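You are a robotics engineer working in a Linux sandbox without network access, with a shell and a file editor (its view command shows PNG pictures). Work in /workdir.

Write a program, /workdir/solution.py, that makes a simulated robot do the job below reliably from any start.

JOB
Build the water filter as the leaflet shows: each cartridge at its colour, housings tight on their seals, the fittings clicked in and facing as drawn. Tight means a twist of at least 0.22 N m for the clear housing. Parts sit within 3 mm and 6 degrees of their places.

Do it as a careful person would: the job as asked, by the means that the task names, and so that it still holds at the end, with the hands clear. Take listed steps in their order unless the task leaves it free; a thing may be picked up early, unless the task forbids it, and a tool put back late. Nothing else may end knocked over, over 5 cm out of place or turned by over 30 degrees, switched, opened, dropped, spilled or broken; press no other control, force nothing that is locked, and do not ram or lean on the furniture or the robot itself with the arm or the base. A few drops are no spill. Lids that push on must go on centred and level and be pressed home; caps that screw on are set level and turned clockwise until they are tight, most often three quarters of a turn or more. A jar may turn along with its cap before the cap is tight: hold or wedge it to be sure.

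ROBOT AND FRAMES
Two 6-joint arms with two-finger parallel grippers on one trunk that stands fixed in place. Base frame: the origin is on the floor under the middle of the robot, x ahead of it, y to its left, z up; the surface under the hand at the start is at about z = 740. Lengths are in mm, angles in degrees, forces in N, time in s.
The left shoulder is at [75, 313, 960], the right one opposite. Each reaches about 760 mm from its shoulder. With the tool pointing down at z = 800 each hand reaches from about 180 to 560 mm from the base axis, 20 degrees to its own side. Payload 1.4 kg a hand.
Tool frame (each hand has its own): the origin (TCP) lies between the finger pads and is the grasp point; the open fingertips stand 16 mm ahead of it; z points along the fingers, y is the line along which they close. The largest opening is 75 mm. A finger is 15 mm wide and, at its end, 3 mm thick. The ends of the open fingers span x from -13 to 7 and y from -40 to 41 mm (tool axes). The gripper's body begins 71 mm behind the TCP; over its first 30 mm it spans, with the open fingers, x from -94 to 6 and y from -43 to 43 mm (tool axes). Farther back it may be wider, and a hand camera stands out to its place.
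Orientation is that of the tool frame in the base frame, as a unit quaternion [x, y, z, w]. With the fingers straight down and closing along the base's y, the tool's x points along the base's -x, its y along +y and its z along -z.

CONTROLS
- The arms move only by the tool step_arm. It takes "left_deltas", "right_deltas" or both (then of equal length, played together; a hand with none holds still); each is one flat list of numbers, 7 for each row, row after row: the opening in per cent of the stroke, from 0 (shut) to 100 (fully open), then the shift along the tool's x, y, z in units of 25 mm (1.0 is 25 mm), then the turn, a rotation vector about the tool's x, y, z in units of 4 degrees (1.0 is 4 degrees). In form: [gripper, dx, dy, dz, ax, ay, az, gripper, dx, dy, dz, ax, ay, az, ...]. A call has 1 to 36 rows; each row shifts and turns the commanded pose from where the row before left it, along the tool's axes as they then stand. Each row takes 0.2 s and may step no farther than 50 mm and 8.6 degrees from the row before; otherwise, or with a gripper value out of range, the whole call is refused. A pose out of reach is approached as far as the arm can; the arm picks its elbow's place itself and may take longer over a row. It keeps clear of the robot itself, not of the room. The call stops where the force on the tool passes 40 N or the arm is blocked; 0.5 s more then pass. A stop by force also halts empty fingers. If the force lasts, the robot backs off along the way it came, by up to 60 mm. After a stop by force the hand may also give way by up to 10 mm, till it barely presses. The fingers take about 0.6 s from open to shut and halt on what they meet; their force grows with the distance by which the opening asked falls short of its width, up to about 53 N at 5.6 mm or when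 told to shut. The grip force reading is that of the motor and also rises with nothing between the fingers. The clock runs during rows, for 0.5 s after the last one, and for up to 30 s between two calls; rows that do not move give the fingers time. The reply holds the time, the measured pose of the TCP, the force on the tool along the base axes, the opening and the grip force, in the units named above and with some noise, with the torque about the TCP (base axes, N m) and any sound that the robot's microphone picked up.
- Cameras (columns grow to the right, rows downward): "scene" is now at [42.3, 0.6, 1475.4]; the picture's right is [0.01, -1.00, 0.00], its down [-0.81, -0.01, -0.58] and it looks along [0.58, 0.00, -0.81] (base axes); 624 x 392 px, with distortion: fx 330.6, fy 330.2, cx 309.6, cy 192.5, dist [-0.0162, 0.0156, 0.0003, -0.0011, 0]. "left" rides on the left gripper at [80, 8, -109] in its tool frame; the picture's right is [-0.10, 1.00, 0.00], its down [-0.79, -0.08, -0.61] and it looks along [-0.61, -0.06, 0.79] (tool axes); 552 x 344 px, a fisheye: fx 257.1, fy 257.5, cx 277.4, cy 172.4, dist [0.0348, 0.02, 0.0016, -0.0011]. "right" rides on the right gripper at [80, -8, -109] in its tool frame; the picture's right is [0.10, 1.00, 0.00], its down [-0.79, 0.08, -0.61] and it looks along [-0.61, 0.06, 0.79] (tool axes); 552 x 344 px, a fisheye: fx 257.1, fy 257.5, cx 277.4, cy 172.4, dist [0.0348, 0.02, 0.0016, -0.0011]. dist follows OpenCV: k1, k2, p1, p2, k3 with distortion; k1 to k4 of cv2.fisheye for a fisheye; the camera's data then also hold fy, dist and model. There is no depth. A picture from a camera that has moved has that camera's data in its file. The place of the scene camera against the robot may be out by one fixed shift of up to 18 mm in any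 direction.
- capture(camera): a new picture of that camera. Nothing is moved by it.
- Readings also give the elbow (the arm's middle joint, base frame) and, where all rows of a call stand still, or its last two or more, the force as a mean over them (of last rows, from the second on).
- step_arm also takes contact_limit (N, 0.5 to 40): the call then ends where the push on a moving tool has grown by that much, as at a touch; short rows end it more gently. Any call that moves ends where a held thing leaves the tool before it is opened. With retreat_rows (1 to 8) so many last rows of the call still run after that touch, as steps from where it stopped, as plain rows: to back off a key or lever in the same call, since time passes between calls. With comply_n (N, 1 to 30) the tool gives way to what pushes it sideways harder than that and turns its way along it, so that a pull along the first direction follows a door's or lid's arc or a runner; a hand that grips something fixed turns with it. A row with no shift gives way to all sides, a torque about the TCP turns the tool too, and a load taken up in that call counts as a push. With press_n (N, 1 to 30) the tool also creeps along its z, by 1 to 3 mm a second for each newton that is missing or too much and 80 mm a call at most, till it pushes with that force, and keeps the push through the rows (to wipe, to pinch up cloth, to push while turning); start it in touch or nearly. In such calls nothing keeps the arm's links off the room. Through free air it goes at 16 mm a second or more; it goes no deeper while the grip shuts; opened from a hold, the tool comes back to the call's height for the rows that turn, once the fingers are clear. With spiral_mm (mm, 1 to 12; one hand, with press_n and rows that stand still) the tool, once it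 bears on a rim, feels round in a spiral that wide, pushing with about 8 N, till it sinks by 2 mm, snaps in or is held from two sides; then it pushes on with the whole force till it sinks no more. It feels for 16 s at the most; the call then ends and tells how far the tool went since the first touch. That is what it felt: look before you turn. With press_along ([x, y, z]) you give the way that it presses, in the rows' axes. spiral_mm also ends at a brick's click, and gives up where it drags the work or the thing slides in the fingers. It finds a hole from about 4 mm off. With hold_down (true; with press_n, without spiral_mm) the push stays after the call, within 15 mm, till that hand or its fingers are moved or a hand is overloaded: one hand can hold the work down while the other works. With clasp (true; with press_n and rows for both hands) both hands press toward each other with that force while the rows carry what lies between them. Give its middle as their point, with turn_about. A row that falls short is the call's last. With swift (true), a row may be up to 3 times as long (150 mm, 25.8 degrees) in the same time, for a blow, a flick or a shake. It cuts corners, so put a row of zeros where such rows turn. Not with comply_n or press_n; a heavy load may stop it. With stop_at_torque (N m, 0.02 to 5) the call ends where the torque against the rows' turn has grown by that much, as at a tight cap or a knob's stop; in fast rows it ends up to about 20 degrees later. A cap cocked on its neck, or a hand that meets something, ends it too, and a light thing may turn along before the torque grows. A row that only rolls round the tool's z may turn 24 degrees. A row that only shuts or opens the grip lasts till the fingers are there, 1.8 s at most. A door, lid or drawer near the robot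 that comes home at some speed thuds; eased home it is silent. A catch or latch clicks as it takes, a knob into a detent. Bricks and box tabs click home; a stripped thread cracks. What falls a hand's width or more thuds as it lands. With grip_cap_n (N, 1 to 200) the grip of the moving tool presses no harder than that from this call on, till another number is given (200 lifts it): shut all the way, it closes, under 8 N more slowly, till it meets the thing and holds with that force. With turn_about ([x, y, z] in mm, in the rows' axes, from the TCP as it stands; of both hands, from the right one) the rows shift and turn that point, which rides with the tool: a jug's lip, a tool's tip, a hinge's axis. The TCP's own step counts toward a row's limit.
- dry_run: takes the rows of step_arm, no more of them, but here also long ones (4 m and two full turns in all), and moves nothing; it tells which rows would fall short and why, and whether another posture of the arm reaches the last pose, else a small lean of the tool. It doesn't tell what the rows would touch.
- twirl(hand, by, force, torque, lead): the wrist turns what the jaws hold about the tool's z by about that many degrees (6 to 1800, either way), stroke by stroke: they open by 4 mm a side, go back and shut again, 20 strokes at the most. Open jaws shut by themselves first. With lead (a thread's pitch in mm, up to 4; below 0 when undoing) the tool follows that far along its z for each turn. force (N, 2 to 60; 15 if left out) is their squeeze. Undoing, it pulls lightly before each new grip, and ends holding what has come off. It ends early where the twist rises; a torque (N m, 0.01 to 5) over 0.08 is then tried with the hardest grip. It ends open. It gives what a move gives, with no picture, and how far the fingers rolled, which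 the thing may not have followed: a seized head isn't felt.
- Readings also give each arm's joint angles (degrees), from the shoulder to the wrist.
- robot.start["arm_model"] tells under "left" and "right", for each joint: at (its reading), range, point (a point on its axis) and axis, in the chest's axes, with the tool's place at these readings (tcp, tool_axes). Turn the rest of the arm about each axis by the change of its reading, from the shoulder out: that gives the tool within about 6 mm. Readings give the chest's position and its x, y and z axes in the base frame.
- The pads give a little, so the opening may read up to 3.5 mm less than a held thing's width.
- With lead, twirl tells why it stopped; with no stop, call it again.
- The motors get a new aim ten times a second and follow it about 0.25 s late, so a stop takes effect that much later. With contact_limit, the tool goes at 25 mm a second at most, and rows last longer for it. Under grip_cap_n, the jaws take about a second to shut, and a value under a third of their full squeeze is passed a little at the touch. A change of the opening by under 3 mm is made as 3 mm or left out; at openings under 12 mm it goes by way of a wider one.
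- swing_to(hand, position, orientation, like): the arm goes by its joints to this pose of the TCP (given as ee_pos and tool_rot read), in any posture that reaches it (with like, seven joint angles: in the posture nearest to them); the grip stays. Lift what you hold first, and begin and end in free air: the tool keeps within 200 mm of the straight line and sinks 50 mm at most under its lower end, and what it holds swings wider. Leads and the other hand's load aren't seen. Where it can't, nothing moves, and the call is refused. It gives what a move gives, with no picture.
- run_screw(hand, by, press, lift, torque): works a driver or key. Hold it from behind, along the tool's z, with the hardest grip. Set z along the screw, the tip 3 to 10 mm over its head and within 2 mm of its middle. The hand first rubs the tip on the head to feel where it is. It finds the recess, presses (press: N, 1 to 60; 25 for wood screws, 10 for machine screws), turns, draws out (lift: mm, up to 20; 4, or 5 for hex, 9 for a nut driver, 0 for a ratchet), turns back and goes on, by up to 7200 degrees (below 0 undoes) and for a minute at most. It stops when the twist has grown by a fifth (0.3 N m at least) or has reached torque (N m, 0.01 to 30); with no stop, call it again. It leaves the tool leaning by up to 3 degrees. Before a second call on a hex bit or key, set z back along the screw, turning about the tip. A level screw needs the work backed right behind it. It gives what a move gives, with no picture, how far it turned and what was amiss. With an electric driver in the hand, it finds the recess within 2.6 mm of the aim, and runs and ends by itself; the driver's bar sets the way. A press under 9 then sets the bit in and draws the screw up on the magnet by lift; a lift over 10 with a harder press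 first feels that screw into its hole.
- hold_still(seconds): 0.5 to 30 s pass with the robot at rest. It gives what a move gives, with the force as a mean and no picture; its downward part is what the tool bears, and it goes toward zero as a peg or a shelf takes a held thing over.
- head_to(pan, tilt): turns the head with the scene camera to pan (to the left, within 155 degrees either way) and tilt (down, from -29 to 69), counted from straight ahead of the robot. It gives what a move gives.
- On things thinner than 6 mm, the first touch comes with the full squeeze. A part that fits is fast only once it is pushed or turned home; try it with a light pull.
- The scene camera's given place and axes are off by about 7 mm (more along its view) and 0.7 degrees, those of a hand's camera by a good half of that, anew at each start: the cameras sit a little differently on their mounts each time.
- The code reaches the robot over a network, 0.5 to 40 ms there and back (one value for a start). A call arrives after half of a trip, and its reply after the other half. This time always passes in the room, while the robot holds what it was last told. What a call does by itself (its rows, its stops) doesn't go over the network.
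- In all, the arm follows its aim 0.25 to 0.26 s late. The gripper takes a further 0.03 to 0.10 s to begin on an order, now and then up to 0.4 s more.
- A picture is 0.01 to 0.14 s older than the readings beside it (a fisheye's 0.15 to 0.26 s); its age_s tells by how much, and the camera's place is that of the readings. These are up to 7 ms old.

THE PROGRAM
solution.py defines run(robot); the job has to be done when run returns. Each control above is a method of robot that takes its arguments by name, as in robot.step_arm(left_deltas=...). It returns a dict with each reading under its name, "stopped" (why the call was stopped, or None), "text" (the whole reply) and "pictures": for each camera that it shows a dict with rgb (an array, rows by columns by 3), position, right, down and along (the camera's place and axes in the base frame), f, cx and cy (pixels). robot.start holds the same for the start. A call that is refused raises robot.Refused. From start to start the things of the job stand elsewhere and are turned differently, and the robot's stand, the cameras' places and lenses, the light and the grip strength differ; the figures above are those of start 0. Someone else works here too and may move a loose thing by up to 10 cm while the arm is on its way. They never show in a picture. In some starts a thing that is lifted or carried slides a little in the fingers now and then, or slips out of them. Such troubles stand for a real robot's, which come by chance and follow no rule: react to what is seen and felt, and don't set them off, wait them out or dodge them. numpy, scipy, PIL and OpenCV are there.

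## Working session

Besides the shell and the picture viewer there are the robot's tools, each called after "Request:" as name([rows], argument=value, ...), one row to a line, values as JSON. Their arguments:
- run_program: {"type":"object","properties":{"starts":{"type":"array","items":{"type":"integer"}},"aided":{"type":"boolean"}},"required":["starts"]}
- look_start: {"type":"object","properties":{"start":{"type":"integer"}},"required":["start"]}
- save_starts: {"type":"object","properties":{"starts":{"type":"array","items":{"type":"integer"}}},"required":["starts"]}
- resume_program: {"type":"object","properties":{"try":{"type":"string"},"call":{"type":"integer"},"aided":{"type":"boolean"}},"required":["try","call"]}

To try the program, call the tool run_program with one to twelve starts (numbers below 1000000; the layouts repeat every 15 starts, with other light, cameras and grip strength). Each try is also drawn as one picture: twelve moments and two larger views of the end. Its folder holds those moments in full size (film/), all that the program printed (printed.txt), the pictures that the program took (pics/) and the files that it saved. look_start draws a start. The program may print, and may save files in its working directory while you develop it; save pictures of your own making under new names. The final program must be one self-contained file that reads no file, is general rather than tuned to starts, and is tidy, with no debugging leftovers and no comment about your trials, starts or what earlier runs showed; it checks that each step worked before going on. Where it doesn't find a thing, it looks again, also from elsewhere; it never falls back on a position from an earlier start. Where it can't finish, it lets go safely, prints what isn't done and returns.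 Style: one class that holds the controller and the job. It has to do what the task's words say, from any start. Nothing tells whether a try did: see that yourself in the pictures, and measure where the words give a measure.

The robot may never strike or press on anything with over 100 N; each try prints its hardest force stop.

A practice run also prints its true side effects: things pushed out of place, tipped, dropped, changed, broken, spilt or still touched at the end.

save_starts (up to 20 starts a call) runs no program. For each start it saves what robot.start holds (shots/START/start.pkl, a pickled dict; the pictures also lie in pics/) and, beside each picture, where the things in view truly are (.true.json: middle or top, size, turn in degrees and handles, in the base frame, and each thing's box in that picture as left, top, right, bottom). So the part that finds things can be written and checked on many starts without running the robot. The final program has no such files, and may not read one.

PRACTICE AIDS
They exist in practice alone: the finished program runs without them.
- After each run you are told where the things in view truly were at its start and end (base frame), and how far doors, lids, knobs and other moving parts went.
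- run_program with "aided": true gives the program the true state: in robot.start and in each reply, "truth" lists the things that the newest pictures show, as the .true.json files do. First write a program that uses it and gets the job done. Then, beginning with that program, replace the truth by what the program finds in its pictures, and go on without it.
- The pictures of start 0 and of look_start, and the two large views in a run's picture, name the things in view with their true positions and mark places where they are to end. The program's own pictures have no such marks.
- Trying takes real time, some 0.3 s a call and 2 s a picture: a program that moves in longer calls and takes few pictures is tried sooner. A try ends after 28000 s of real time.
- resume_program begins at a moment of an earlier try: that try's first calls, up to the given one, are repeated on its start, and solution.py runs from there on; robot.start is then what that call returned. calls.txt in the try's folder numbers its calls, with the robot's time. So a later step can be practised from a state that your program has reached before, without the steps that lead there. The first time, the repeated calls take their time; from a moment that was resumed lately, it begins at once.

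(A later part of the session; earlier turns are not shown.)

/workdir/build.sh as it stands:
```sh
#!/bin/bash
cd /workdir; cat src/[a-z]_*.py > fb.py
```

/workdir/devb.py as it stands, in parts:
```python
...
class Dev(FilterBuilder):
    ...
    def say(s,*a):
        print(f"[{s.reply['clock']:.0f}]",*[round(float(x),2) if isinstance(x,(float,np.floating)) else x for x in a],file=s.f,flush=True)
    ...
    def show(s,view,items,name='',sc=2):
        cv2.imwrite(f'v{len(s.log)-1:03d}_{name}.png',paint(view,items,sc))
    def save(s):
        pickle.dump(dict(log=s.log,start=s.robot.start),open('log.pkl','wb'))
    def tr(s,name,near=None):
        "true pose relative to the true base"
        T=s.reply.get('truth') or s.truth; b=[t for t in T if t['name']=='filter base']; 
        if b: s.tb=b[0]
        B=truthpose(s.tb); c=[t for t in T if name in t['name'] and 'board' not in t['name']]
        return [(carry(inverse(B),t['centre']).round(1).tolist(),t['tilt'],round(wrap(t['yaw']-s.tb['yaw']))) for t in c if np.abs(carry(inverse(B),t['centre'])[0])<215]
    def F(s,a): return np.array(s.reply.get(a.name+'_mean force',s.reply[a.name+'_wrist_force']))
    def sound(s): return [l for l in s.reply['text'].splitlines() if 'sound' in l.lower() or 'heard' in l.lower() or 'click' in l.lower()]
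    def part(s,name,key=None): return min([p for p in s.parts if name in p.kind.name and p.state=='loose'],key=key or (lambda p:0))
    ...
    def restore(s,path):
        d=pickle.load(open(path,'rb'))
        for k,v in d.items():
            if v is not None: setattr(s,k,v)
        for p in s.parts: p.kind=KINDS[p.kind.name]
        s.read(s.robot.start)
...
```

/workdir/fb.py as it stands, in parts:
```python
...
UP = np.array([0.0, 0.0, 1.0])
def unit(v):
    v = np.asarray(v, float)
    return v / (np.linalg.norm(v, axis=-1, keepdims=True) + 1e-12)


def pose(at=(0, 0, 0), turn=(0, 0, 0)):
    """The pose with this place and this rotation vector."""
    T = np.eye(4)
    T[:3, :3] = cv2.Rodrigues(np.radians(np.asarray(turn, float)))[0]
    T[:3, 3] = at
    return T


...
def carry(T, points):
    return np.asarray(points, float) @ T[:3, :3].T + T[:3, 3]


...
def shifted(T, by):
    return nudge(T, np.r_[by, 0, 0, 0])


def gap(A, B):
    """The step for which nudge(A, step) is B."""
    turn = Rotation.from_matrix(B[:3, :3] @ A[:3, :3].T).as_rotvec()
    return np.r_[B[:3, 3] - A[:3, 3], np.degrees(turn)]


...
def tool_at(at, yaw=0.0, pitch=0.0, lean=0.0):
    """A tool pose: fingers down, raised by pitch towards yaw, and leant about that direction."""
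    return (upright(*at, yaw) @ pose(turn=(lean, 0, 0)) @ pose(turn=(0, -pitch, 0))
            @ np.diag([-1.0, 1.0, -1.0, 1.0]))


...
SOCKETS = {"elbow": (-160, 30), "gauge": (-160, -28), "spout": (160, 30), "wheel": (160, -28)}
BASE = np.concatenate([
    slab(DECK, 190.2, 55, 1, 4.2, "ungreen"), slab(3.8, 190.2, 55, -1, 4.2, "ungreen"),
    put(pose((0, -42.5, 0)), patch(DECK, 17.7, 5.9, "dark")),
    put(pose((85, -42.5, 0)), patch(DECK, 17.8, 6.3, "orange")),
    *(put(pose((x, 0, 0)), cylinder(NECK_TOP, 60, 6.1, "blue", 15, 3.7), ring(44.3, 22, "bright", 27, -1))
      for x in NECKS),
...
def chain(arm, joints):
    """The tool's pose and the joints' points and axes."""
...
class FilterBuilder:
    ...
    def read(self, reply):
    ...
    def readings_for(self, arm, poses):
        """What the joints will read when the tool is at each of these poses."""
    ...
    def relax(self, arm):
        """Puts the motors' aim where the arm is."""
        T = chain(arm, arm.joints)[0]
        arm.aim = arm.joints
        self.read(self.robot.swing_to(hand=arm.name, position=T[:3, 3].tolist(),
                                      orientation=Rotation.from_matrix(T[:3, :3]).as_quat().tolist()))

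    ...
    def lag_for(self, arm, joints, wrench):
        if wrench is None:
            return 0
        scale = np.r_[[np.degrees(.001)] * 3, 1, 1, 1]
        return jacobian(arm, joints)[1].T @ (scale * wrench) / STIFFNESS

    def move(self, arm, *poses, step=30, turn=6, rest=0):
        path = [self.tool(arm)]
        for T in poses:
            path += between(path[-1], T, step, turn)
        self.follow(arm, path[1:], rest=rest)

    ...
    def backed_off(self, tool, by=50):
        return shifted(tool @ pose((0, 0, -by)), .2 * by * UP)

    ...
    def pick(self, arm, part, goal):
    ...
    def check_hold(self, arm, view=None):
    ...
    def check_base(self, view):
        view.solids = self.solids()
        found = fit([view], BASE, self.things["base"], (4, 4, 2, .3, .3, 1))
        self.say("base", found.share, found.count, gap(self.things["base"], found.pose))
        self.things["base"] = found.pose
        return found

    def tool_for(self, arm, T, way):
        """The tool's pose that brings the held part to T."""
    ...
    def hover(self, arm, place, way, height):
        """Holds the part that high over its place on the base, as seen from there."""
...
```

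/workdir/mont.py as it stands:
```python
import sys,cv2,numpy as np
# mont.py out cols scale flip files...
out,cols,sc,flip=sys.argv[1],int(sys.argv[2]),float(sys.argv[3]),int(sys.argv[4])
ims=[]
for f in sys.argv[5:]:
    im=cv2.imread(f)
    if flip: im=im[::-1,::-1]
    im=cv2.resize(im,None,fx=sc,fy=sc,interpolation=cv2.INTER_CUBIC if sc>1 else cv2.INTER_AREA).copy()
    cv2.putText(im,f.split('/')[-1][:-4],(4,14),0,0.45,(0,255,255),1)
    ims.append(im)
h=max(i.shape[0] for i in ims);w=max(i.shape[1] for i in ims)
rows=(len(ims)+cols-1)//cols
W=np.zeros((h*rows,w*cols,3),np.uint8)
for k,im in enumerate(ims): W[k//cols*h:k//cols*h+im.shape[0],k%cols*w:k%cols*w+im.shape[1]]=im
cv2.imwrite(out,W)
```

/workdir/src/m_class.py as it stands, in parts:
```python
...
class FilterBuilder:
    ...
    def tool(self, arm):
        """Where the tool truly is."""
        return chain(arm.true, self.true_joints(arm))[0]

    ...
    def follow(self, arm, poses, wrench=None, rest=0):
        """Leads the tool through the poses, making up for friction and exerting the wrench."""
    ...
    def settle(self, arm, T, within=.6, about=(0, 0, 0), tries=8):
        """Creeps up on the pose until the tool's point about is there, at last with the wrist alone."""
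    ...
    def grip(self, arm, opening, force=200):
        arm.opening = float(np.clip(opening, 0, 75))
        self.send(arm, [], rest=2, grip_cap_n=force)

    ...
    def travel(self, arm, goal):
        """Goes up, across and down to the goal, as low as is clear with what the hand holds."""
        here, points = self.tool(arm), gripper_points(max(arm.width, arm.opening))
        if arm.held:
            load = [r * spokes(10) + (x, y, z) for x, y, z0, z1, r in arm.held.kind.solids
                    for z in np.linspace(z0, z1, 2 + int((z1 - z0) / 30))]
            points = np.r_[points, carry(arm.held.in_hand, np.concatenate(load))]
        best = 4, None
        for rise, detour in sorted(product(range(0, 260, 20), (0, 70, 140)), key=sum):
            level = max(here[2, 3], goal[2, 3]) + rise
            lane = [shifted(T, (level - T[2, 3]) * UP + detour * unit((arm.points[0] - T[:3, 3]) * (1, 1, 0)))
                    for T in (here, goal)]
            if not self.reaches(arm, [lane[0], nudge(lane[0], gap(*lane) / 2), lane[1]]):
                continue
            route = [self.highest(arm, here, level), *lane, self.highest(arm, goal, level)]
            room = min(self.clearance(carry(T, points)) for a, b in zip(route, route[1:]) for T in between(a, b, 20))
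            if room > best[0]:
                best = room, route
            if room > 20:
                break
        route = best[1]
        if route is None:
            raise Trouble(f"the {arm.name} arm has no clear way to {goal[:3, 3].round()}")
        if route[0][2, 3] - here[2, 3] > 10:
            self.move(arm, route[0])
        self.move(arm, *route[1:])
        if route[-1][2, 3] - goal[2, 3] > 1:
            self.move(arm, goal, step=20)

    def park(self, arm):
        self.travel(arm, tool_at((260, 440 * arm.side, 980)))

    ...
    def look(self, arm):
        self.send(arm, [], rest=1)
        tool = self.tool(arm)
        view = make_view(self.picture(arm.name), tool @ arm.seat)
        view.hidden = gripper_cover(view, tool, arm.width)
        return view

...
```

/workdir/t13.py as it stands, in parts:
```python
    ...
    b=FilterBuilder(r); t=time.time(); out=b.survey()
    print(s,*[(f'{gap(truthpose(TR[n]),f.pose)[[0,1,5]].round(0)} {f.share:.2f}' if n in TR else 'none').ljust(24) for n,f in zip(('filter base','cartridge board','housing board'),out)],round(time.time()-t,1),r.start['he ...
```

```bash
cd /workdir && cat > t21.py <<'EOF'
from dbg import *
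import sys
for r in sys.argv[1:]:
    L=pickle.load(open(f'runs/{r}/log.pkl','rb'))
    class R: start=pickle.load(open('shots/7/start.pkl','rb'))
    f=FilterBuilder(R)
    for m in L['moves']:
        if not len(m['aims']): continue
        a=f.arms[m['hand']]
        lw=-f.lag_for(a,m['j1'],np.r_[m['F'],m['M']])
        lag=m['a1']-m['j1']
        d=gap(chain(a,m['a1'])[0],chain(a,m['j1']+lw)[0])
        print((m['held'] or '')[:4],len(m['aims']),m['rest'],'J3',m['j1'][2].round(),'daim',(m['a1']-m['a0']).round(1)[1:4],'dj',(m['j1']-m['j0']).round(1)[1:4],'lag',lag.round(1)[1:4],'by wrench',lw.round(1)[1:4],'aim diff',d.round(1)[:3])
EOF
python3 t21.py 023_start7 018_start7 | cut -c1-200
```

```text
 21 0 J3 39.0 daim [ 41.2 -57.6 -29.1] dj [ 42.3 -61.9 -26.3] lag [-1.3  3.7 -2. ] by wrench [-0.7 -0.9 -6. ] aim diff [21.2  8.8 37.3]
 1 1 J3 41.0 daim [0. 1. 0.] dj [ 0.2  1.9 -0.6] lag [-1.6  2.8 -1.6] by wrench [-0.4 -0.4 -2.7] aim diff [14.2  1.8 12.6]
 1 1 J3 42.0 daim [0. 1. 0.] dj [ 0.1  1.  -0.3] lag [-1.7  2.8 -1.3] by wrench [0.2 0.2 0.9] aim diff [-1.1  1.7 -6.5]
 1 1 J3 42.0 daim [ 0. -1.  0.] dj [-0.   0.1 -0.4] lag [-1.6  1.7 -0.9] by wrench [-0.   0.1  1. ] aim diff [ 1.8 -4.  -9.7]
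 1 1 J3 43.0 daim [ 0. -1.  0.] dj [-0.3  0.2 -0.5] lag [-1.3  0.4 -0.4] by wrench [-0.2  0.   1.1] aim diff [  0.3  -5.4 -12.4]
 1 1 J3 42.0 daim [ 0. -1.  0.] dj [-0.5 -0.6 -0.3] lag [-0.8  0.  -0.1] by wrench [0.4 0.8 6.7] aim diff [-17.6 -17.5 -33.1]
 1 1 J3 43.0 daim [1. 0. 0.] dj [-0.3  1.2 -0.5] lag [ 0.5 -1.3  0.4] by wrench [-0.2 -0.6 -4.4] aim diff [10.4  8.4 14.8]
 1 1 J3 43.0 daim [1. 0. 0.] dj [ 0.3 -0.2 -0. ] lag [ 1.2 -1.1  0.4] by wrench [ 0.  -0.  -0.1] aim diff [ 1.1 -4.2  6. ]
 1 1 J3 42.0 daim [-1.  0.  0.] dj [-0.  -0.5  0.2] lag [ 0.2 -0.6  0.2] by wrench [-0.3 -0.8 -6.4] aim diff [18.7 10.2 25.7]
 1 1 J3 43.0 daim [-1.  0.  0.] dj [-0.3  0.1  0.1] lag [-0.4 -0.7  0.2] by wrench [-0.6 -0.7 -3.7] aim diff [10.5  6.9 12.1]
 1 1 J3 42.0 daim [-1.  0.  0.] dj [-0.1 -1.   0.4] lag [-1.3  0.3 -0.2] by wrench [-0.3 -0.2 -0.5] aim diff [ 6.4 -2.4 -5.2]
 1 1 J3 46.0 daim [0. 3. 0.] dj [-0.8  4.3 -0.6] lag [-0.5 -1.   0.4] by wrench [-0.3 -0.4 -2.4] aim diff [2.8 9.1 1.5]
 12 0 J3 107.0 daim [  3.5   6.9 -54.6] dj [  2.5   6.  -53.1] lag [ 0.8  0.3 -0.8] by wrench [0.2 0.2 0.8] aim diff [-5.8  1.9  0.9]
 3 0 J3 117.0 daim [  3.1  10.  -13.2] dj [  2.9  10.1 -13.1] lag [ 1.   0.2 -0.9] by wrench [0.6 0.7 2.5] aim diff [-13.7  -4.3  -8.2]
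 4 0 J3 115.0 daim [ 9.2 -3.3 -6.9] dj [ 9.2 -2.5 -6.6] lag [ 1.  -0.5 -1.2] by wrench [-0.2 -0.5 -2.2] aim diff [ 3.8  4.8 11.6]
 3 0 J3 114.0 daim [ 2.3 -0.8 -1.6] dj [ 2.3 -0.7 -1.6] lag [ 1.  -0.6 -1.1] by wrench [-0.3 -0.6 -2.8] aim diff [ 6.8 -0.2 14.2]
 1 1 J3 114.0 daim [-0.5  0.3 -0.8] dj [-0.  -0.  -1.2] lag [ 0.5 -0.3 -0.8] by wrench [-0.1 -0.4 -2.1] aim diff [5.7 2.8 9.5]
 1 1 J3 114.0 daim [-0.3  0.1  1.5] dj [-0.  -0.   0.7] lag [ 0.3 -0.1  0.1] by wrench [-0.3 -0.3 -1.3] aim diff [6.3 0.9 9.5]
hous 5 0 J3 111.0 daim [-4.1 -4.1  6.1] dj [-2.4 -3.3  7.5] lag [-1.2 -1.  -0.4] by wrench [-0.8 -0.7 -2. ] aim diff [ 3.5  0.4 -0.9]
hous 5 0 J3 83.0 daim [ -1.7 -27.8  33. ] dj [ -3.5 -27.6  32.5] lag [ 0.6 -1.2  0. ] by wrench [-1.  -1.4 -5.8] aim diff [16.1  5.6 29.7]
hous 17 0 J3 34.0 daim [ 33.8 -47.3  11.8] dj [ 34.4 -48.8  12.2] lag [-0.   0.4 -0.3] by wrench [-1.2 -1.4 -8.9] aim diff [21.3 16.4 48.5]
hous 1 1 J3 34.0 daim [ 0.  -0.7 -0.3] dj [ 0.  -0.4 -0. ] lag [-0.1 -0.4 -0.9] by wrench [-0.2 -0.5 -4.3] aim diff [ 6.2  9.5 11.8]
hous 1 1 J3 33.0 daim [ 0.   0.2 -0.5] dj [ 0.3 -1.1  0.1] lag [-0.4  0.9 -1.5] by wrench [-0.6 -0.7 -4.3] aim diff [ 8.7  6.8 21. ]
hous 1 1 J3 35.0 daim [0.2 0.3 0.8] dj [0.2 1.5 0.1] lag [-0.4 -0.4 -0.9] by wrench [-0.7 -0.8 -5. ] aim diff [12.3  6.8 17.5]
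hous 1 1 J3 33.0 daim [ 0.2 -1.7  1.4] dj [ 0.3 -2.   1.4] lag [-0.5 -0.  -0.8] by wrench [-0.4 -0.1  1.2] aim diff [-0.5 -9.5 -6.3]
hous 1 1 J3 33.0 daim [ 0.3 -0.6 -0.8] dj [ 0.4  0.2 -1.1] lag [-0.6 -0.8 -0.5] by wrench [-0.1  0.3  4.1] aim diff [-14.8  -9.5 -24.3]
hous 1 1 J3 33.0 daim [ 0.3 -1.2  1.5] dj [-0.1 -0.5  0.9] lag [-0.2 -1.6  0. ] by wrench [-0.2  0.2  3.2] aim diff [-12.9  -6.5 -18.5]
hous 1 1 J3 31.0 daim [ 0.1 -0.6 -0.7] dj [-0.  -1.4  0.6] lag [-0.1 -0.7 -1.3] by wrench [-1.  -0.8 -3.8] aim diff [10.7 -2.2 16.5]
hous 1 1 J3 36.0 daim [ 0.  2. -1.] dj [-0.2  5.  -3.1] lag [ 0.2 -3.7  0.7] by wrench [-0.4 -0.4 -2.4] aim diff [ 7.2 -2.3 -7.9]
hous 1 2 J3 47.0 daim [-5.8 13.7 -8.5] dj [-4.8 10.7 -7.2] lag [-0.8 -0.8 -0.6] by wrench [-0.1  0.4  4.3] aim diff [-16.6  -9.9 -26.7]
hous 5 2 J3 56.0 daim [-1.9 10.2 -8.3] dj [-1.3  9.1 -7.7] lag [-1.4  0.4 -1.1] by wrench [-0.4  0.1  2.7] aim diff [ -8.1  -8.9 -18.8]
hous 5 2 J3 63.0 daim [-0.4  7.5 -7.1] dj [-0.4  6.9 -6.9] lag [-1.5  1.  -1.4] by wrench [-0.6 -0.1  1.7] aim diff [-3.2 -6.1 -8.5]
hous 4 2 J3 68.0 daim [ 0.3  4.  -4.3] dj [ 0.1  4.8 -5.1] lag [-1.3  0.3 -0.6] by wrench [-0.3  0.4  3.8] aim diff [ -9.4 -13.3 -21. ]
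hous 1 1 J3 68.0 daim [ 0.6 -0.1 -0.5] dj [ 0.1  0.2 -0.2] lag [-0.7 -0.  -0.9] by wrench [-0.2  0.   1.1] aim diff [ -3.6  -6.7 -10.5]
hous 1 1 J3 68.0 daim [ 0.3 -0.8  1.4] dj [ 0.  -0.   0.1] lag [-0.3 -0.8  0.4] by wrench [-0.4 -0.3 -0.8] aim diff [0.9 1.9 0.3]
hous 1 1 J3 67.0 daim [ 0.2 -0.5  0. ] dj [-0.  -0.7  0.8] lag [-0.2 -0.6 -0.4] by wrench [-0.7 -0.7 -3.4] aim diff [ 9.9  4.4 14.1]
hous 1 1 J3 67.0 daim [ 0.1  0.3 -0.5] dj [ 0.   0.  -0.1] lag [-0.1 -0.3 -0.8] by wrench [-0.2 -0.1  0. ] aim diff [-5.9  1.  -2.8]
hous 1 1 J3 67.0 daim [ 0.1  0.2 -0.4] dj [-0. -0.  0.] lag [-0.  -0.2 -1.2] by wrench [-0.5 -0.6 -2.6] aim diff [ 6.8  1.6 11.6]
hous 1 1 J3 67.0 daim [ 0.   0.1 -0.4] dj [ 0.   0.2 -0.7] lag [-0.  -0.3 -0.9] by wrench [ 0.  -0.1 -0.7] aim diff [ 1.1 -3.4 -2.9]
hous 1 1 J3 67.0 daim [0.  0.1 0.5] dj [ 0.   0.  -0.1] lag [-0.  -0.2 -0.4] by wrench [-0.2 -0.1 -0. ] aim diff [ 4.8 -7.5 -0.3]
hous 1 1 J3 67.0 daim [0.  0.1 0.8] dj [-0.1  0.1  0.4] lag [ 0.  -0.2 -0. ] by wrench [-0.4  0.   1.7] aim diff [-4.2 -5.1 -1.5]
hous 2 2 J3 68.0 daim [-1.1  2.  -2.2] dj [ 0.   0.8 -0.8] lag [-1.1  1.1 -1.4] by wrench [0.4 0.6 3.1] aim diff [-11.8  -8.8 -23.3]
hous 2 2 J3 70.0 daim [ 0.1  0.7 -0.9] dj [-0.3  1.7 -2. ] lag [-0.7  0.  -0.3] by wrench [0.3 0.7 3.7] aim diff [-10.9 -13.6 -24.4]
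hous 2 2 J3 70.0 daim [ 1.7  0.7 -0.8] dj [ 0.1  0.1 -0.1] lag [ 1.   0.6 -1. ] by wrench [1.4 0.8 1.6] aim diff [ -5.5  -9.  -11.5]
hous 3 2 J3 70.0 daim [ 0.2  0.6 -0.8] dj [-0.   0.1 -0.1] lag [ 1.1  1.2 -1.7] by wrench [2.  1.1 2.1] aim diff [ -7.6 -12.4 -17.4]
hous 5 2 J3 70.0 daim [ 0.2  0.6 -0.8] dj [-0.   0.2 -0.3] lag [ 1.3  1.6 -2.2] by wrench [2.5 1.3 1.9] aim diff [ -7.9 -12.9 -19.5]
```

```bash
cd /workdir && cat > solution.py <<'EOF'
import sys; sys.path.insert(0,'/workdir')
from devb import *
def run(robot):
    d=Dev(robot); d.restore('/workdir/runs/017_start7/ck_cartridges.pkl'); d.robot.n=307
    try:
        a=d.arms['right']
        def rep(tag):
            A=chain(a,a.aim)[0]
            d.say(tag,'lag',(a.aim-a.joints).round(1),'pos-aim',(np.array(d.reply['right_ee_pos'])-A[:3,3]).round(1))
        def dither(n,amp):
            rows=[[a.opening/.75,amp/25*(-1)**i,0,0,0,0,0] for i in range(n)]
            d.read(d.robot.step_arm(right_deltas=np.ravel(rows).tolist())); rep(f'  dither {n} {amp}')
        T=tool_at(carry(d.things['base'],(-85,0,36+122+125)),41,45)@pose((0,0,-9))
        S=tool_at((350,-300,1030),0,40)
        d.move(a,S,T); rep('fast')
        dither(2,.02); dither(2,.02); dither(8,.02); dither(8,.02); dither(2,.5); dither(2,.5); dither(8,.5); dither(8,.5);dither(8,2); dither(8,2)
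        for k,(st,rest) in enumerate(((30,4),(10,0),(4,0),(30,0))):
            d.move(a,shifted(T,(-60,-50,0))); rep('back'); d.move(a,T,step=st,rest=rest); rep(f'step {st} rest {rest}')
            d.read(d.robot.hold_still(seconds=2)); rep('  held')
        d.relax(a); rep('relaxed')
        for i in range(2):
            d.move(a,shifted(T,(-60,-50,0))); rep('back')
            j=d.readings_for(a,[T])[0]; P=chain(a,j)[0]; a.aim=j
            d.read(d.robot.swing_to(hand='right',position=P[:3,3].tolist(),orientation=Rotation.from_matrix(P[:3,:3]).as_quat().tolist())); rep('swung')
    except Exception: d.say(traceback.format_exc())
    finally: d.save()
EOF
```

```text
(no output)
```

Request:
resume_program(try="017_start7", call=307, aided=true)

```text
start 7: the program ran to its end; ended at 403 s after 28 calls; force stops 0; side effects: none; picture: runs/024_start7/film.png
truly, at the start (base frame, mm): filter base middle [513.0, 5.0, 770.0], turned -84.0 degrees; red seal middle [355.0, 423.0, 762.0], turned -87.0 degrees; sediment cartridge middle [543.0, 349.0, 802.0], turned -87.0 degrees; red seal middle [360.0, 340.0, 762.0], turned -87.0 degrees; carbon cartridge middle [548.0, 265.0, 802.0], turned -87.0 degrees; red seal middle [364.0, 256.0, 762.0], turned -87.0 degrees; mineral cartridge middle [539.0, 433.0, 802.0], turned -87.0 degrees; clear housing middle [535.0, -257.0, 819.0], turned -92.0 degrees; clear housing middle [532.0, -341.0, 819.0], turned -92.0 degrees; clear housing middle [529.0, -425.0, 819.0], turned -92.0 degrees; inlet elbow middle [448.0, 403.0, 776.0], turned -87.0 degrees; pressure gauge middle [454.0, 294.0, 787.0], turned -87.0 degrees; swan-neck spout middle [413.0, -306.0, 827.0], turned -92.0 degrees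; tap wheel middle [409.0, -407.0, 764.0], turned -92.0 degrees; housing board middle [472.0, -339.0, 754.0], turned -92.0 degrees; cartridge board middle [451.0, 344.0, 754.0], turned -87.0 degrees
truly, at the end (base frame, mm): filter base middle [513.0, 5.0, 770.0], turned -84.0 degrees; red seal middle [505.0, 89.0, 774.0], turned -134.0 degrees; sediment cartridge middle [505.0, 90.0, 836.0], turned -119.0 degrees; red seal middle [513.0, 4.0, 774.0], turned -128.0 degrees; carbon cartridge middle [513.0, 4.0, 836.0], turned -116.0 degrees; red seal middle [521.0, -80.0, 774.0], turned -117.0 degrees; mineral cartridge middle [521.0, -80.0, 836.0], turned -142.0 degrees; clear housing middle [535.0, -257.0, 819.0], turned -92.0 degrees; clear housing middle [532.0, -341.0, 819.0], turned -92.0 degrees; clear housing middle [529.0, -425.0, 819.0], turned -92.0 degrees; inlet elbow middle [448.0, 403.0, 776.0], turned -87.0 degrees; pressure gauge middle [454.0, 294.0, 787.0], turned -87.0 degrees; swan-neck spout middle [413.0, -306.0, 827.0], turned -92.0 degrees; tap wheel middle [409.0, -407.0, 764.0], turned -92.0 degrees; cartridge board middle [452.0, 344.0, 754.0], turned -87.0 degrees; filter leaflet middle [776.0, 7.0, 873.0], turned -96.0 degrees
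```

```bash
cd /workdir && cat runs/024_start7/out.txt | cut -c1-190
```

```text
[357] fast lag [ 0.3 -1.   3.2 -1.5 -0.3 -0.4] pos-aim [ 4.  -0.9  7.1]
[358]   dither 2 0.02 lag [ 0.1 -1.   3.1 -1.6 -0.4 -0.4] pos-aim [ 3.  -0.3  6.6]
[359]   dither 2 0.02 lag [ 0.1 -1.   3.1 -1.5 -0.3 -0.4] pos-aim [ 3.  -0.2  6.7]
[361]   dither 8 0.02 lag [ 0.1 -1.1  3.2 -1.6 -0.3 -0.4] pos-aim [ 3.  -0.1  6.9]
[363]   dither 8 0.02 lag [ 0.1 -1.1  3.2 -1.5 -0.3 -0.4] pos-aim [3.4 0.1 7.1]
[364]   dither 2 0.5 lag [ 0.1 -1.2  3.  -1.7 -0.3 -0.4] pos-aim [ 2.8 -0.1  4. ]
[365]   dither 2 0.5 lag [ 0.3 -1.3  1.7 -1.2 -0.3 -0.4] pos-aim [ 3.  -2.  -4.3]
[367]   dither 8 0.5 lag [ 0.2 -0.9  0.1 -0.6 -0.3 -0.4] pos-aim [ 1.2 -2.1 -9.6]
[369]   dither 8 0.5 lag [ 0.2 -0.9  0.5 -0.6 -0.3 -0.3] pos-aim [ 1.8 -1.8 -7.1]
[371]   dither 8 2 lag [ 0.1 -0.6 -0.5  0.1 -0.3 -0.3] pos-aim [ 1.1 -1.3 -9.3]
[374]   dither 8 2 lag [ 0.1 -0.5  0.6 -0.4 -0.3 -0.3] pos-aim [ 1.6 -1.  -1.9]
[375] back lag [ 0.  -1.3  0.8 -0.9  0.1  0.3] pos-aim [ 0.9  0.8 -7.6]
[377] step 30 rest 4 lag [-0.2  0.5 -0.1  0.2 -0.4 -0.1] pos-aim [-0.7  0.   4.5]
[379]   held lag [-0.2  0.5 -0.1  0.2 -0.4 -0.1] pos-aim [-0.6  0.   4.6]
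[380] back lag [ 0.  -1.2  0.9 -0.8  0.1  0.3] pos-aim [ 1.5  1.2 -6.3]
[382] step 10 rest 0 lag [ 0.3  0.7 -0.   0.1 -0.1  0. ] pos-aim [ 1.7 -3.   6.6]
[385]   held lag [ 0.2  0.6  0.  -0.  -0.1  0. ] pos-aim [ 0.7 -2.1  6.2]
[386] back lag [ 0.1 -0.8  0.6 -0.8  0.4  0.1] pos-aim [ 0.2  0.2 -3.9]
[390] step 4 rest 0 lag [-0.2  1.2 -1.3  0.7 -0.1 -0.2] pos-aim [-2.8  0.3  4.7]
[393]   held lag [-0.2  1.2 -1.3  0.8 -0.1 -0.2] pos-aim [-2.8  0.4  5. ]
[394] back lag [ 0.  -0.3  0.2 -0.8  0.4  0.1] pos-aim [-1.9 -0.7 -3.2]
[395] step 30 rest 0 lag [-0.1  2.2 -3.6  2.1  0.  -0.2] pos-aim [-3.6 -1.   3.1]
[398]   held lag [-0.1  2.2 -3.5  2.1  0.  -0.2] pos-aim [-3.5 -0.9  3.5]
[399] relaxed lag [-0.1  0.   0.1 -0.1 -0.   0. ] pos-aim [-0.5  0.5  0.6]
[400] back lag [ 0.1 -0.7  0.3 -0.3  0.4  0.1] pos-aim [ 0.4  0.9 -4.8]
[401] swung lag [ 0.1  1.2 -1.9  1.6 -0.  -0. ] pos-aim [ 0.4 -0.9  3.4]
[402] back lag [ 0.3 -0.1 -0.6 -0.2  0.2  0.1] pos-aim [-0.2 -3.1 -5.5]
[403] swung lag [ 0.1  0.8 -0.8  0.8  0.1 -0.1] pos-aim [ 0.6 -0.8  4.2]
```

```bash
cd /workdir && python3 - <<'EOF'
s=open('src/m_class.py').read()
s=s.replace('''            lane = [shifted(T, (level - T[2, 3]) * UP + detour * unit((arm.points[0] - T[:3, 3]) * (1, 1, 0)))
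                    for T in (here, goal)]
''','''            lane = []
            for T in (here, goal):
                inward = (arm.points[0] - T[:3, 3]) * (1, 1, 0)
                by = np.clip(np.linalg.norm(inward) - 300, 0, detour)
                lane.append(shifted(T, (level - T[2, 3]) * UP + by * unit(inward)))
''')
s=s.replace("self.travel(arm, tool_at((260, 440 * arm.side, 980)))","self.travel(arm, tool_at((320, 430 * arm.side, 1000), 20 * arm.side, 30))")
open('src/m_class.py','w').write(s)
EOF
./build.sh
cat > solution.py <<'EOF'
import sys; sys.path.insert(0,'/workdir')
from devb import *
def run(robot):
    d=Dev(robot); d.restore('/workdir/runs/017_start7/ck_cartridges.pkl'); d.robot.n=307
    try:
        for name,z0 in (('elbow',32.6),('gauge',32.6),('spout',32.6),('wheel',46)):
            p=d.part(name); a=d.arms[p.kind.hand]; place=pose((*SOCKETS[name],z0)); e=p.kind.entry
            way=d.pick(a,p,d.things['base']@place); d.hover(a,place,way,e+12)
            at=lambda z:d.tool_for(a,d.things['base']@shifted(place,z*UP),way)
            d.say('settle',d.settle(a,at(e+5),.4,p.in_hand[:3,3]),d.tr(name))
            v=d.look(a); d.check_hold(a,v); d.check_base(v); d.show(v,[(BASE,d.things['base']),(p.kind.model,p.pose)],'near')
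            d.say('settle',d.settle(a,at(e+3),.4,p.in_hand[:3,3]),d.tr(name))
            for z in (e,e-3,e-6,e-9,e-12,-2):
                d.move(a,at(z),step=1.5,rest=2); d.say(z,gap(at(z),d.tool(a)),d.F(a),a.width,d.tr(name),d.sound())
            for f in (5,10,15,20,25,30):
                d.follow(a,[at(0)]*2,np.array([0,0,-f,0,0,0]),rest=2); d.say('push',f,gap(at(0),d.tool(a)),d.F(a),a.width,d.tr(name),d.sound())
            d.follow(a,[at(0)]*2,rest=1); d.relax(a)
            d.grip(a,p.kind.gape); d.say('open',d.tr(name),d.sound()); a.held=None; p.state='placed'; p.pose=d.things['base']@place
            d.move(a,d.backed_off(d.tool(a))); d.show(d.look(a),[(p.kind.model,p.pose)],'after'); d.say(d.tr(name),[t for t in d.truth if name in t['name']])
            if name in ('gauge','wheel'): d.park(a)
    except Exception: d.say(traceback.format_exc())
    finally: d.save()
EOF
```

```text
(no output)
```

Request:
resume_program(try="017_start7", call=307, aided=true)

```text
start 7: the program ran to its end; ended at 505 s after 140 calls; force stops 0; side effects: wf spout is still touched; picture: runs/025_start7/film.png
truly, at the start (base frame, mm): filter base middle [513.0, 5.0, 770.0], turned -84.0 degrees; red seal middle [355.0, 423.0, 762.0], turned -87.0 degrees; sediment cartridge middle [543.0, 349.0, 802.0], turned -87.0 degrees; red seal middle [360.0, 340.0, 762.0], turned -87.0 degrees; carbon cartridge middle [548.0, 265.0, 802.0], turned -87.0 degrees; red seal middle [364.0, 256.0, 762.0], turned -87.0 degrees; mineral cartridge middle [539.0, 433.0, 802.0], turned -87.0 degrees; clear housing middle [535.0, -257.0, 819.0], turned -92.0 degrees; clear housing middle [532.0, -341.0, 819.0], turned -92.0 degrees; clear housing middle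 [529.0, -425.0, 819.0], turned -92.0 degrees; inlet elbow middle [448.0, 403.0, 776.0], turned -87.0 degrees; pressure gauge middle [454.0, 294.0, 787.0], turned -87.0 degrees; swan-neck spout middle [413.0, -306.0, 827.0], turned -92.0 degrees; tap wheel middle [409.0, -407.0, 764.0], turned -92.0 degrees; housing board middle [472.0, -339.0, 754.0], turned -92.0 degrees; cartridge board middle [451.0, 344.0, 754.0], turned -87.0 degrees
truly, at the end (base frame, mm): filter base middle [513.0, 5.0, 770.0], turned -84.0 degrees; red seal middle [505.0, 89.0, 774.0], turned -135.0 degrees; sediment cartridge middle [505.0, 90.0, 836.0], turned -119.0 degrees; red seal middle [513.0, 4.0, 774.0], turned -128.0 degrees; carbon cartridge middle [513.0, 4.0, 836.0], turned -116.0 degrees; red seal middle [521.0, -80.0, 774.0], turned -117.0 degrees; mineral cartridge middle [521.0, -80.0, 836.0], turned -142.0 degrees; clear housing middle [503.0, -253.0, 819.0], turned -87.0 degrees; clear housing middle [508.0, -337.0, 819.0], turned -87.0 degrees; clear housing middle [512.0, -421.0, 819.0], turned -87.0 degrees; inlet elbow middle [527.0, 175.0, 796.0], turned -87.0 degrees; pressure gauge middle [470.0, 161.0, 807.0], turned -85.0 degrees; swan-neck spout middle [553.0, -173.0, 862.0], turned -83.0 degrees; tap wheel middle [385.0, -415.0, 764.0], turned -86.0 degrees; housing board middle [448.0, -340.0, 754.0], turned -87.0 degrees; filter leaflet middle [776.0, 7.0, 873.0], turned -96.0 degrees
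```

```bash
cd /workdir && cat runs/025_start7/out.txt | cut -c1-250
```

```text
[352] plan elbow namespace(cost=np.float64(6.791649564816665), pitch=20, lean=0, pick=np.float64(12.531584586518878), put=np.float64(-16.763701853964868))
[357] before 0.79 66 [ 0.24 -0.36 -0.39 -0.16 -0.13  0.01]
[361] gripped 0.22 [ 0.04  0.65 -0.72 -0.05  0.    0.27] 33.8 54.5
[364] in hand 0.63 43 [ 1.39  0.35 -1.    0.18  0.25  0.16] 33.8
[369] in hand 0.62 45 [-0.99  0.4   1.2   1.46 -0.82  1.36] 33.8
[369] base 0.71 139 [ 0.04  0.11 -0.36  0.02  0.11 -0.07]
[377] settle 1.36 [([-169.8, 29.9, 74.0], 2, -2)]
[377] in hand 0.57 37 [-1.04  0.43  1.69  0.98 -1.48  1.  ] 33.8
[377] base 0.66 140 [-0.26 -1.56  0.37 -0.1   0.04 -0.02]
[385] settle 1.37 [([-168.7, 30.8, 69.0], 3, -3)]
[386] 14 [ 0.3   0.16 -1.87  0.14  0.22  0.04] [-2.65  0.84 -0.03] 33.8 [([-168.5, 32.8, 66.0], 3, -3)] []
[387] 11 [0.41 0.64 0.27 0.03 0.17 0.1 ] [ 1.09 -0.6  -0.19] 33.8 [([-168.5, 32.8, 65.0], 3, -3)] []
[389] 8 [-0.4   0.18  0.87  0.11  0.12  0.02] [ 1.87 -0.14  0.25] 33.8 [([-168.6, 31.8, 62.0], 3, -3)] []
[390] 5 [-0.23  1.17  0.12  0.04 -0.14  0.14] [ 0.76 -0.14  1.17] 33.8 [([-168.6, 31.8, 59.0], 3, -3)] []
[392] 2 [-0.26  0.5   1.01  0.01  0.04  0.06] [-2.85  1.46  1.09] 33.8 [([-168.6, 31.8, 57.0], 3, -3)] []
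[394] -2 [-0.2   0.97  4.56  0.07 -0.02  0.11] [-0.04  0.17  5.2 ] 33.8 [([-168.6, 31.8, 57.0], 3, -3)] []
[395] push 5 [-0.91  0.48  2.    0.11  0.12  0.04] [-0.94  0.88  7.06] 33.8 [([-168.6, 31.8, 57.0], 3, -3)] []
[396] push 10 [-1.21  1.5   1.25  0.23  0.22  0.14] [-0.45  0.44 11.59] 33.8 [([-168.6, 31.8, 57.0], 3, -3)] []
[398] push 15 [-1.88  1.42 -0.14  0.38  0.27 -0.  ] [-0.93 -0.61 18.1 ] 33.8 [([-168.6, 31.8, 56.0], 2, -3)] ['heard: snap']
[399] push 20 [-2.21  2.13 -0.71  0.65  0.32 -0.15] [-1.71  0.11 21.38] 33.8 [([-168.6, 31.8, 56.0], 2, -3)] []
[400] push 25 [-4.41  3.28 -3.02  0.67  0.79 -0.08] [-1.35  0.17 25.39] 33.8 [([-167.6, 31.7, 56.0], 1, -3)] []
[402] push 30 [-6.59  2.1  -7.19  0.97  1.36 -0.4 ] [-0.44  0.84 27.91] 33.8 [([-167.6, 31.7, 56.0], 1, -3)] []
[405] open [([-167.6, 31.7, 56.0], 0, -3)] ['heard: snap']
[407] [([-167.6, 31.7, 56.0], 0, -3)] [{'name': 'inlet elbow', 'centre': [527.0, 175.0, 796.0], 'size': [35.0, 18.0, 44.0], 'yaw': -87.0, 'tilt': 0, 'foot_top_z': [774.0, 818.0]}]
[407] plan gauge namespace(cost=np.float64(0.8344164052908134), pitch=30, lean=0, pick=np.float64(-1.9316206259210182), put=np.float64(-19.738312246359804))
[410] before 0.9 66 [-1.16  0.2   1.33  0.09 -0.06  0.23]
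[416] gripped 0.21 [-0.51 -0.1  -0.75  0.07  0.29  0.09] 38.9 53.6
[418] in hand 0.91 41 [ 0.42 -0.18  1.12  0.04 -1.81  0.4 ] 38.9
[423] in hand 0.95 42 [ 0.35 -0.02 -0.41 -0.03  0.48 -0.24] 38.9
[423] base 0.68 198 [ 0.26  0.49 -0.43  0.09 -0.03 -0.02]
[430] settle 2.18 [([-159.8, -28.4, 83.0], 1, -1)]
[431] in hand 0.95 42 [ 0.11 -0.02 -0.06 -0.05  0.05  0.11] 38.9
[431] base 0.63 195 [ 0.04 -0.84  0.61  0.02 -0.11 -0.13]
[438] settle 0.24 [([-159.6, -26.5, 83.0], 1, -1)]
[439] 14 [-1.61  0.31 -0.66  0.05  0.16 -0.08] [-1.41  0.69 -0.1 ] 38.9 [([-159.7, -27.5, 79.0], 1, -1)] []
[441] 11 [-0.15  0.42  1.52 -0.02 -0.    0.01] [-0.67  0.72  0.95] 38.9 [([-159.6, -26.5, 79.0], 1, -1)] []
[442] 8 [-0.51  1.68 -2.51  0.1   0.07  0.14] [-0.1   0.51 -0.09] 38.9 [([-159.6, -26.5, 71.0], 1, -1)] []
[444] 5 [-0.3   0.36 -1.76  0.18  0.12  0.1 ] [-0.74  0.44  0.4 ] 38.9 [([-159.6, -26.5, 69.0], 1, -1)] []
[445] 2 [-0.67 -0.58  0.47  0.12 -0.02 -0.24] [-0.99  0.49  4.51] 38.9 [([-159.6, -26.5, 68.0], 1, -1)] []
[446] -2 [-0.51  0.08  4.1   0.14 -0.06 -0.1 ] [-1.21  0.07  6.77] 38.9 [([-159.6, -26.5, 68.0], 1, -1)] []
[448] push 5 [-1.18 -0.21  1.58  0.14  0.11 -0.18] [-1.54  0.53  7.38] 38.9 [([-159.6, -26.5, 68.0], 1, -1)] []
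[449] push 10 [-1.65  0.46  0.59  0.17  0.31 -0.03] [-1.12  0.17 11.64] 38.9 [([-159.6, -26.5, 68.0], 1, -1)] []
[450] push 15 [-2.37  0.59 -0.22  0.22  0.45 -0.05] [-1.45  0.74 16.95] 38.9 [([-159.6, -26.5, 68.0], 1, -1)] []
[452] push 20 [-3.26  0.93 -1.49  0.29  0.73 -0.15] [-3.1   1.16 22.23] 38.9 [([-159.6, -26.5, 67.0], 1, -1)] ['heard: snap']
[453] push 25 [-6.43  2.52 -3.61  0.57  1.3  -0.01] [-2.1   0.55 23.89] 38.9 [([-159.6, -26.5, 67.0], 1, -1)] []
[454] push 30 [-8.19  3.5  -8.16  0.78  1.97 -0.08] [-0.21 -0.1  26.95] 38.9 [([-159.6, -26.5, 67.0], 1, -1)] []
[458] open [([-159.6, -26.5, 67.0], 0, -1)] []
[460] [([-159.6, -26.5, 67.0], 0, -1)] [{'name': 'pressure gauge', 'centre': [470.0, 161.0, 807.0], 'size': [40.0, 18.0, 66.0], 'yaw': -85.0, 'tilt': 0, 'foot_top_z': [774.0, 840.0]}]
[465] plan spout namespace(cost=0.0, pitch=55, lean=0, pick=np.float64(2.6341916559934506), put=np.float64(15.7033230113189))
[470] before 0.46 79 [10.14 -1.67 -0.11  0.69  0.03 -0.57]
[475] gripped 0.39 [ 0.46 -0.37  0.59  0.11 -0.49 -0.23] 7.8 54.6
[477] in hand 0.29 45 [ 2.32  0.98 -3.45  3.61  5.77  1.97] 7.8
[482] in hand 0.43 39 [-0.36 -0.59  0.91 -0.71  0.83  0.26] 7.8
[482] base 0.67 87 [-1.71  1.18  1.56 -0.08 -0.06  0.5 ]
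[484] settle 0.3 [([180.7, 16.2, 132.0], 5, 2)]
[485] in hand 0.32 41 [ 0.03  0.49 -0.14  0.49  0.35 -0.1 ] 7.8
[485] base 0.58 90 [ 1.97 -0.21  0.31 -0.03 -0.17 -0.63]
[490] settle 0.17 [([181.6, 15.1, 131.0], 5, 2)]
[492] 14 [-1.15 -2.58 -2.6  -0.09  0.67 -0.16] [ 0.03 -0.45  0.36] 7.8 [([183.5, 13.9, 126.0], 5, 2)] []
[493] 11 [-1.41 -2.06 -1.52 -0.15  0.7  -0.14] [-0.49 -0.43  0.86] 7.8 [([183.5, 13.9, 124.0], 5, 2)] []
[495] 8 [-0.68 -1.03  1.19  0.04  0.11 -0.11] [-0.02 -0.42  1.94] 7.8 [([182.6, 15.0, 124.0], 6, 2)] []
[496] 5 [-0.25 -0.77  4.    0.05 -0.02 -0.16] [-2.08 -0.76  2.42] 7.8 [([182.6, 15.0, 124.0], 6, 2)] []
[498] 2 [ 2.53  0.53  6.9   0.59 -1.17 -0.08] [-0.4  -0.75  2.9 ] 7.8 [([180.9, 18.2, 124.0], 6, 1)] []
[501] -2 [ 5.46  1.57  9.23  0.74 -2.18 -0.1 ] [ 0.07 -0.71  1.16] 7.8 [([180.2, 21.3, 122.0], 7, 1)] []
[502] push 5 [ 5.05  1.71  6.59  0.74 -1.9  -0.08] [3.51 0.34 2.12] 7.8 [([181.2, 21.2, 122.0], 7, 1)] []
[505] Traceback (most recent call last):
  File "solution.py", line 16, in run
    d.follow(a,[at(0)]*2,np.array([0,0,-f,0,0,0]),rest=2); d.say('push',f,gap(at(0),d.tool(a)),d.F(a),a.width,d.tr(name),d.sound())
    ~~~~~~~~^^^^^^^^^^^^^^^^^^^^^^^^^^^^^^^^^^^^^^^^^^^^^
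  File "/workdir/fb.py", line 658, in follow
    self.send(arm, aims, rest)
    ~~~~~~~~~^^^^^^^^^^^^^^^^^
  File "/workdir/devb.py", line 49, in _send
    try: FilterBuilder.send(s,arm,aims,rest,**o)
         ~~~~~~~~~~~~~~~~~~^^^^^^^^^^^^^^^^^^^^^
  File "/workdir/fb.py", line 642, in send
    raise Trouble(f"the {arm.name} arm was stopped: {stopped}")
fb.Trouble: the right arm was stopped: stopped in row 5 (right hand): the arm was blocked; the commanded pose is now the measured one
```

```bash
cd /workdir && ls runs/025_start7/v*; python3 mont.py tmp/m.png 2 0.7 0 runs/025_start7/v010_before.png runs/025_start7/v011_held.png runs/025_start7/v012_hover.png runs/025_start7/v013_near.png
```

```text
runs/025_start7/v000_before.png
runs/025_start7/v001_held.png
runs/025_start7/v002_held.png
runs/025_start7/v002_hover.png
runs/025_start7/v003_held.png
runs/025_start7/v003_near.png
runs/025_start7/v004_after.png
runs/025_start7/v005_before.png
runs/025_start7/v006_held.png
runs/025_start7/v007_held.png
runs/025_start7/v007_hover.png
runs/025_start7/v008_held.png
runs/025_start7/v008_near.png
runs/025_start7/v009_after.png
runs/025_start7/v010_before.png
runs/025_start7/v011_held.png
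runs/025_start7/v012_held.png
runs/025_start7/v012_hover.png
runs/025_start7/v013_held.png
runs/025_start7/v013_near.png
```

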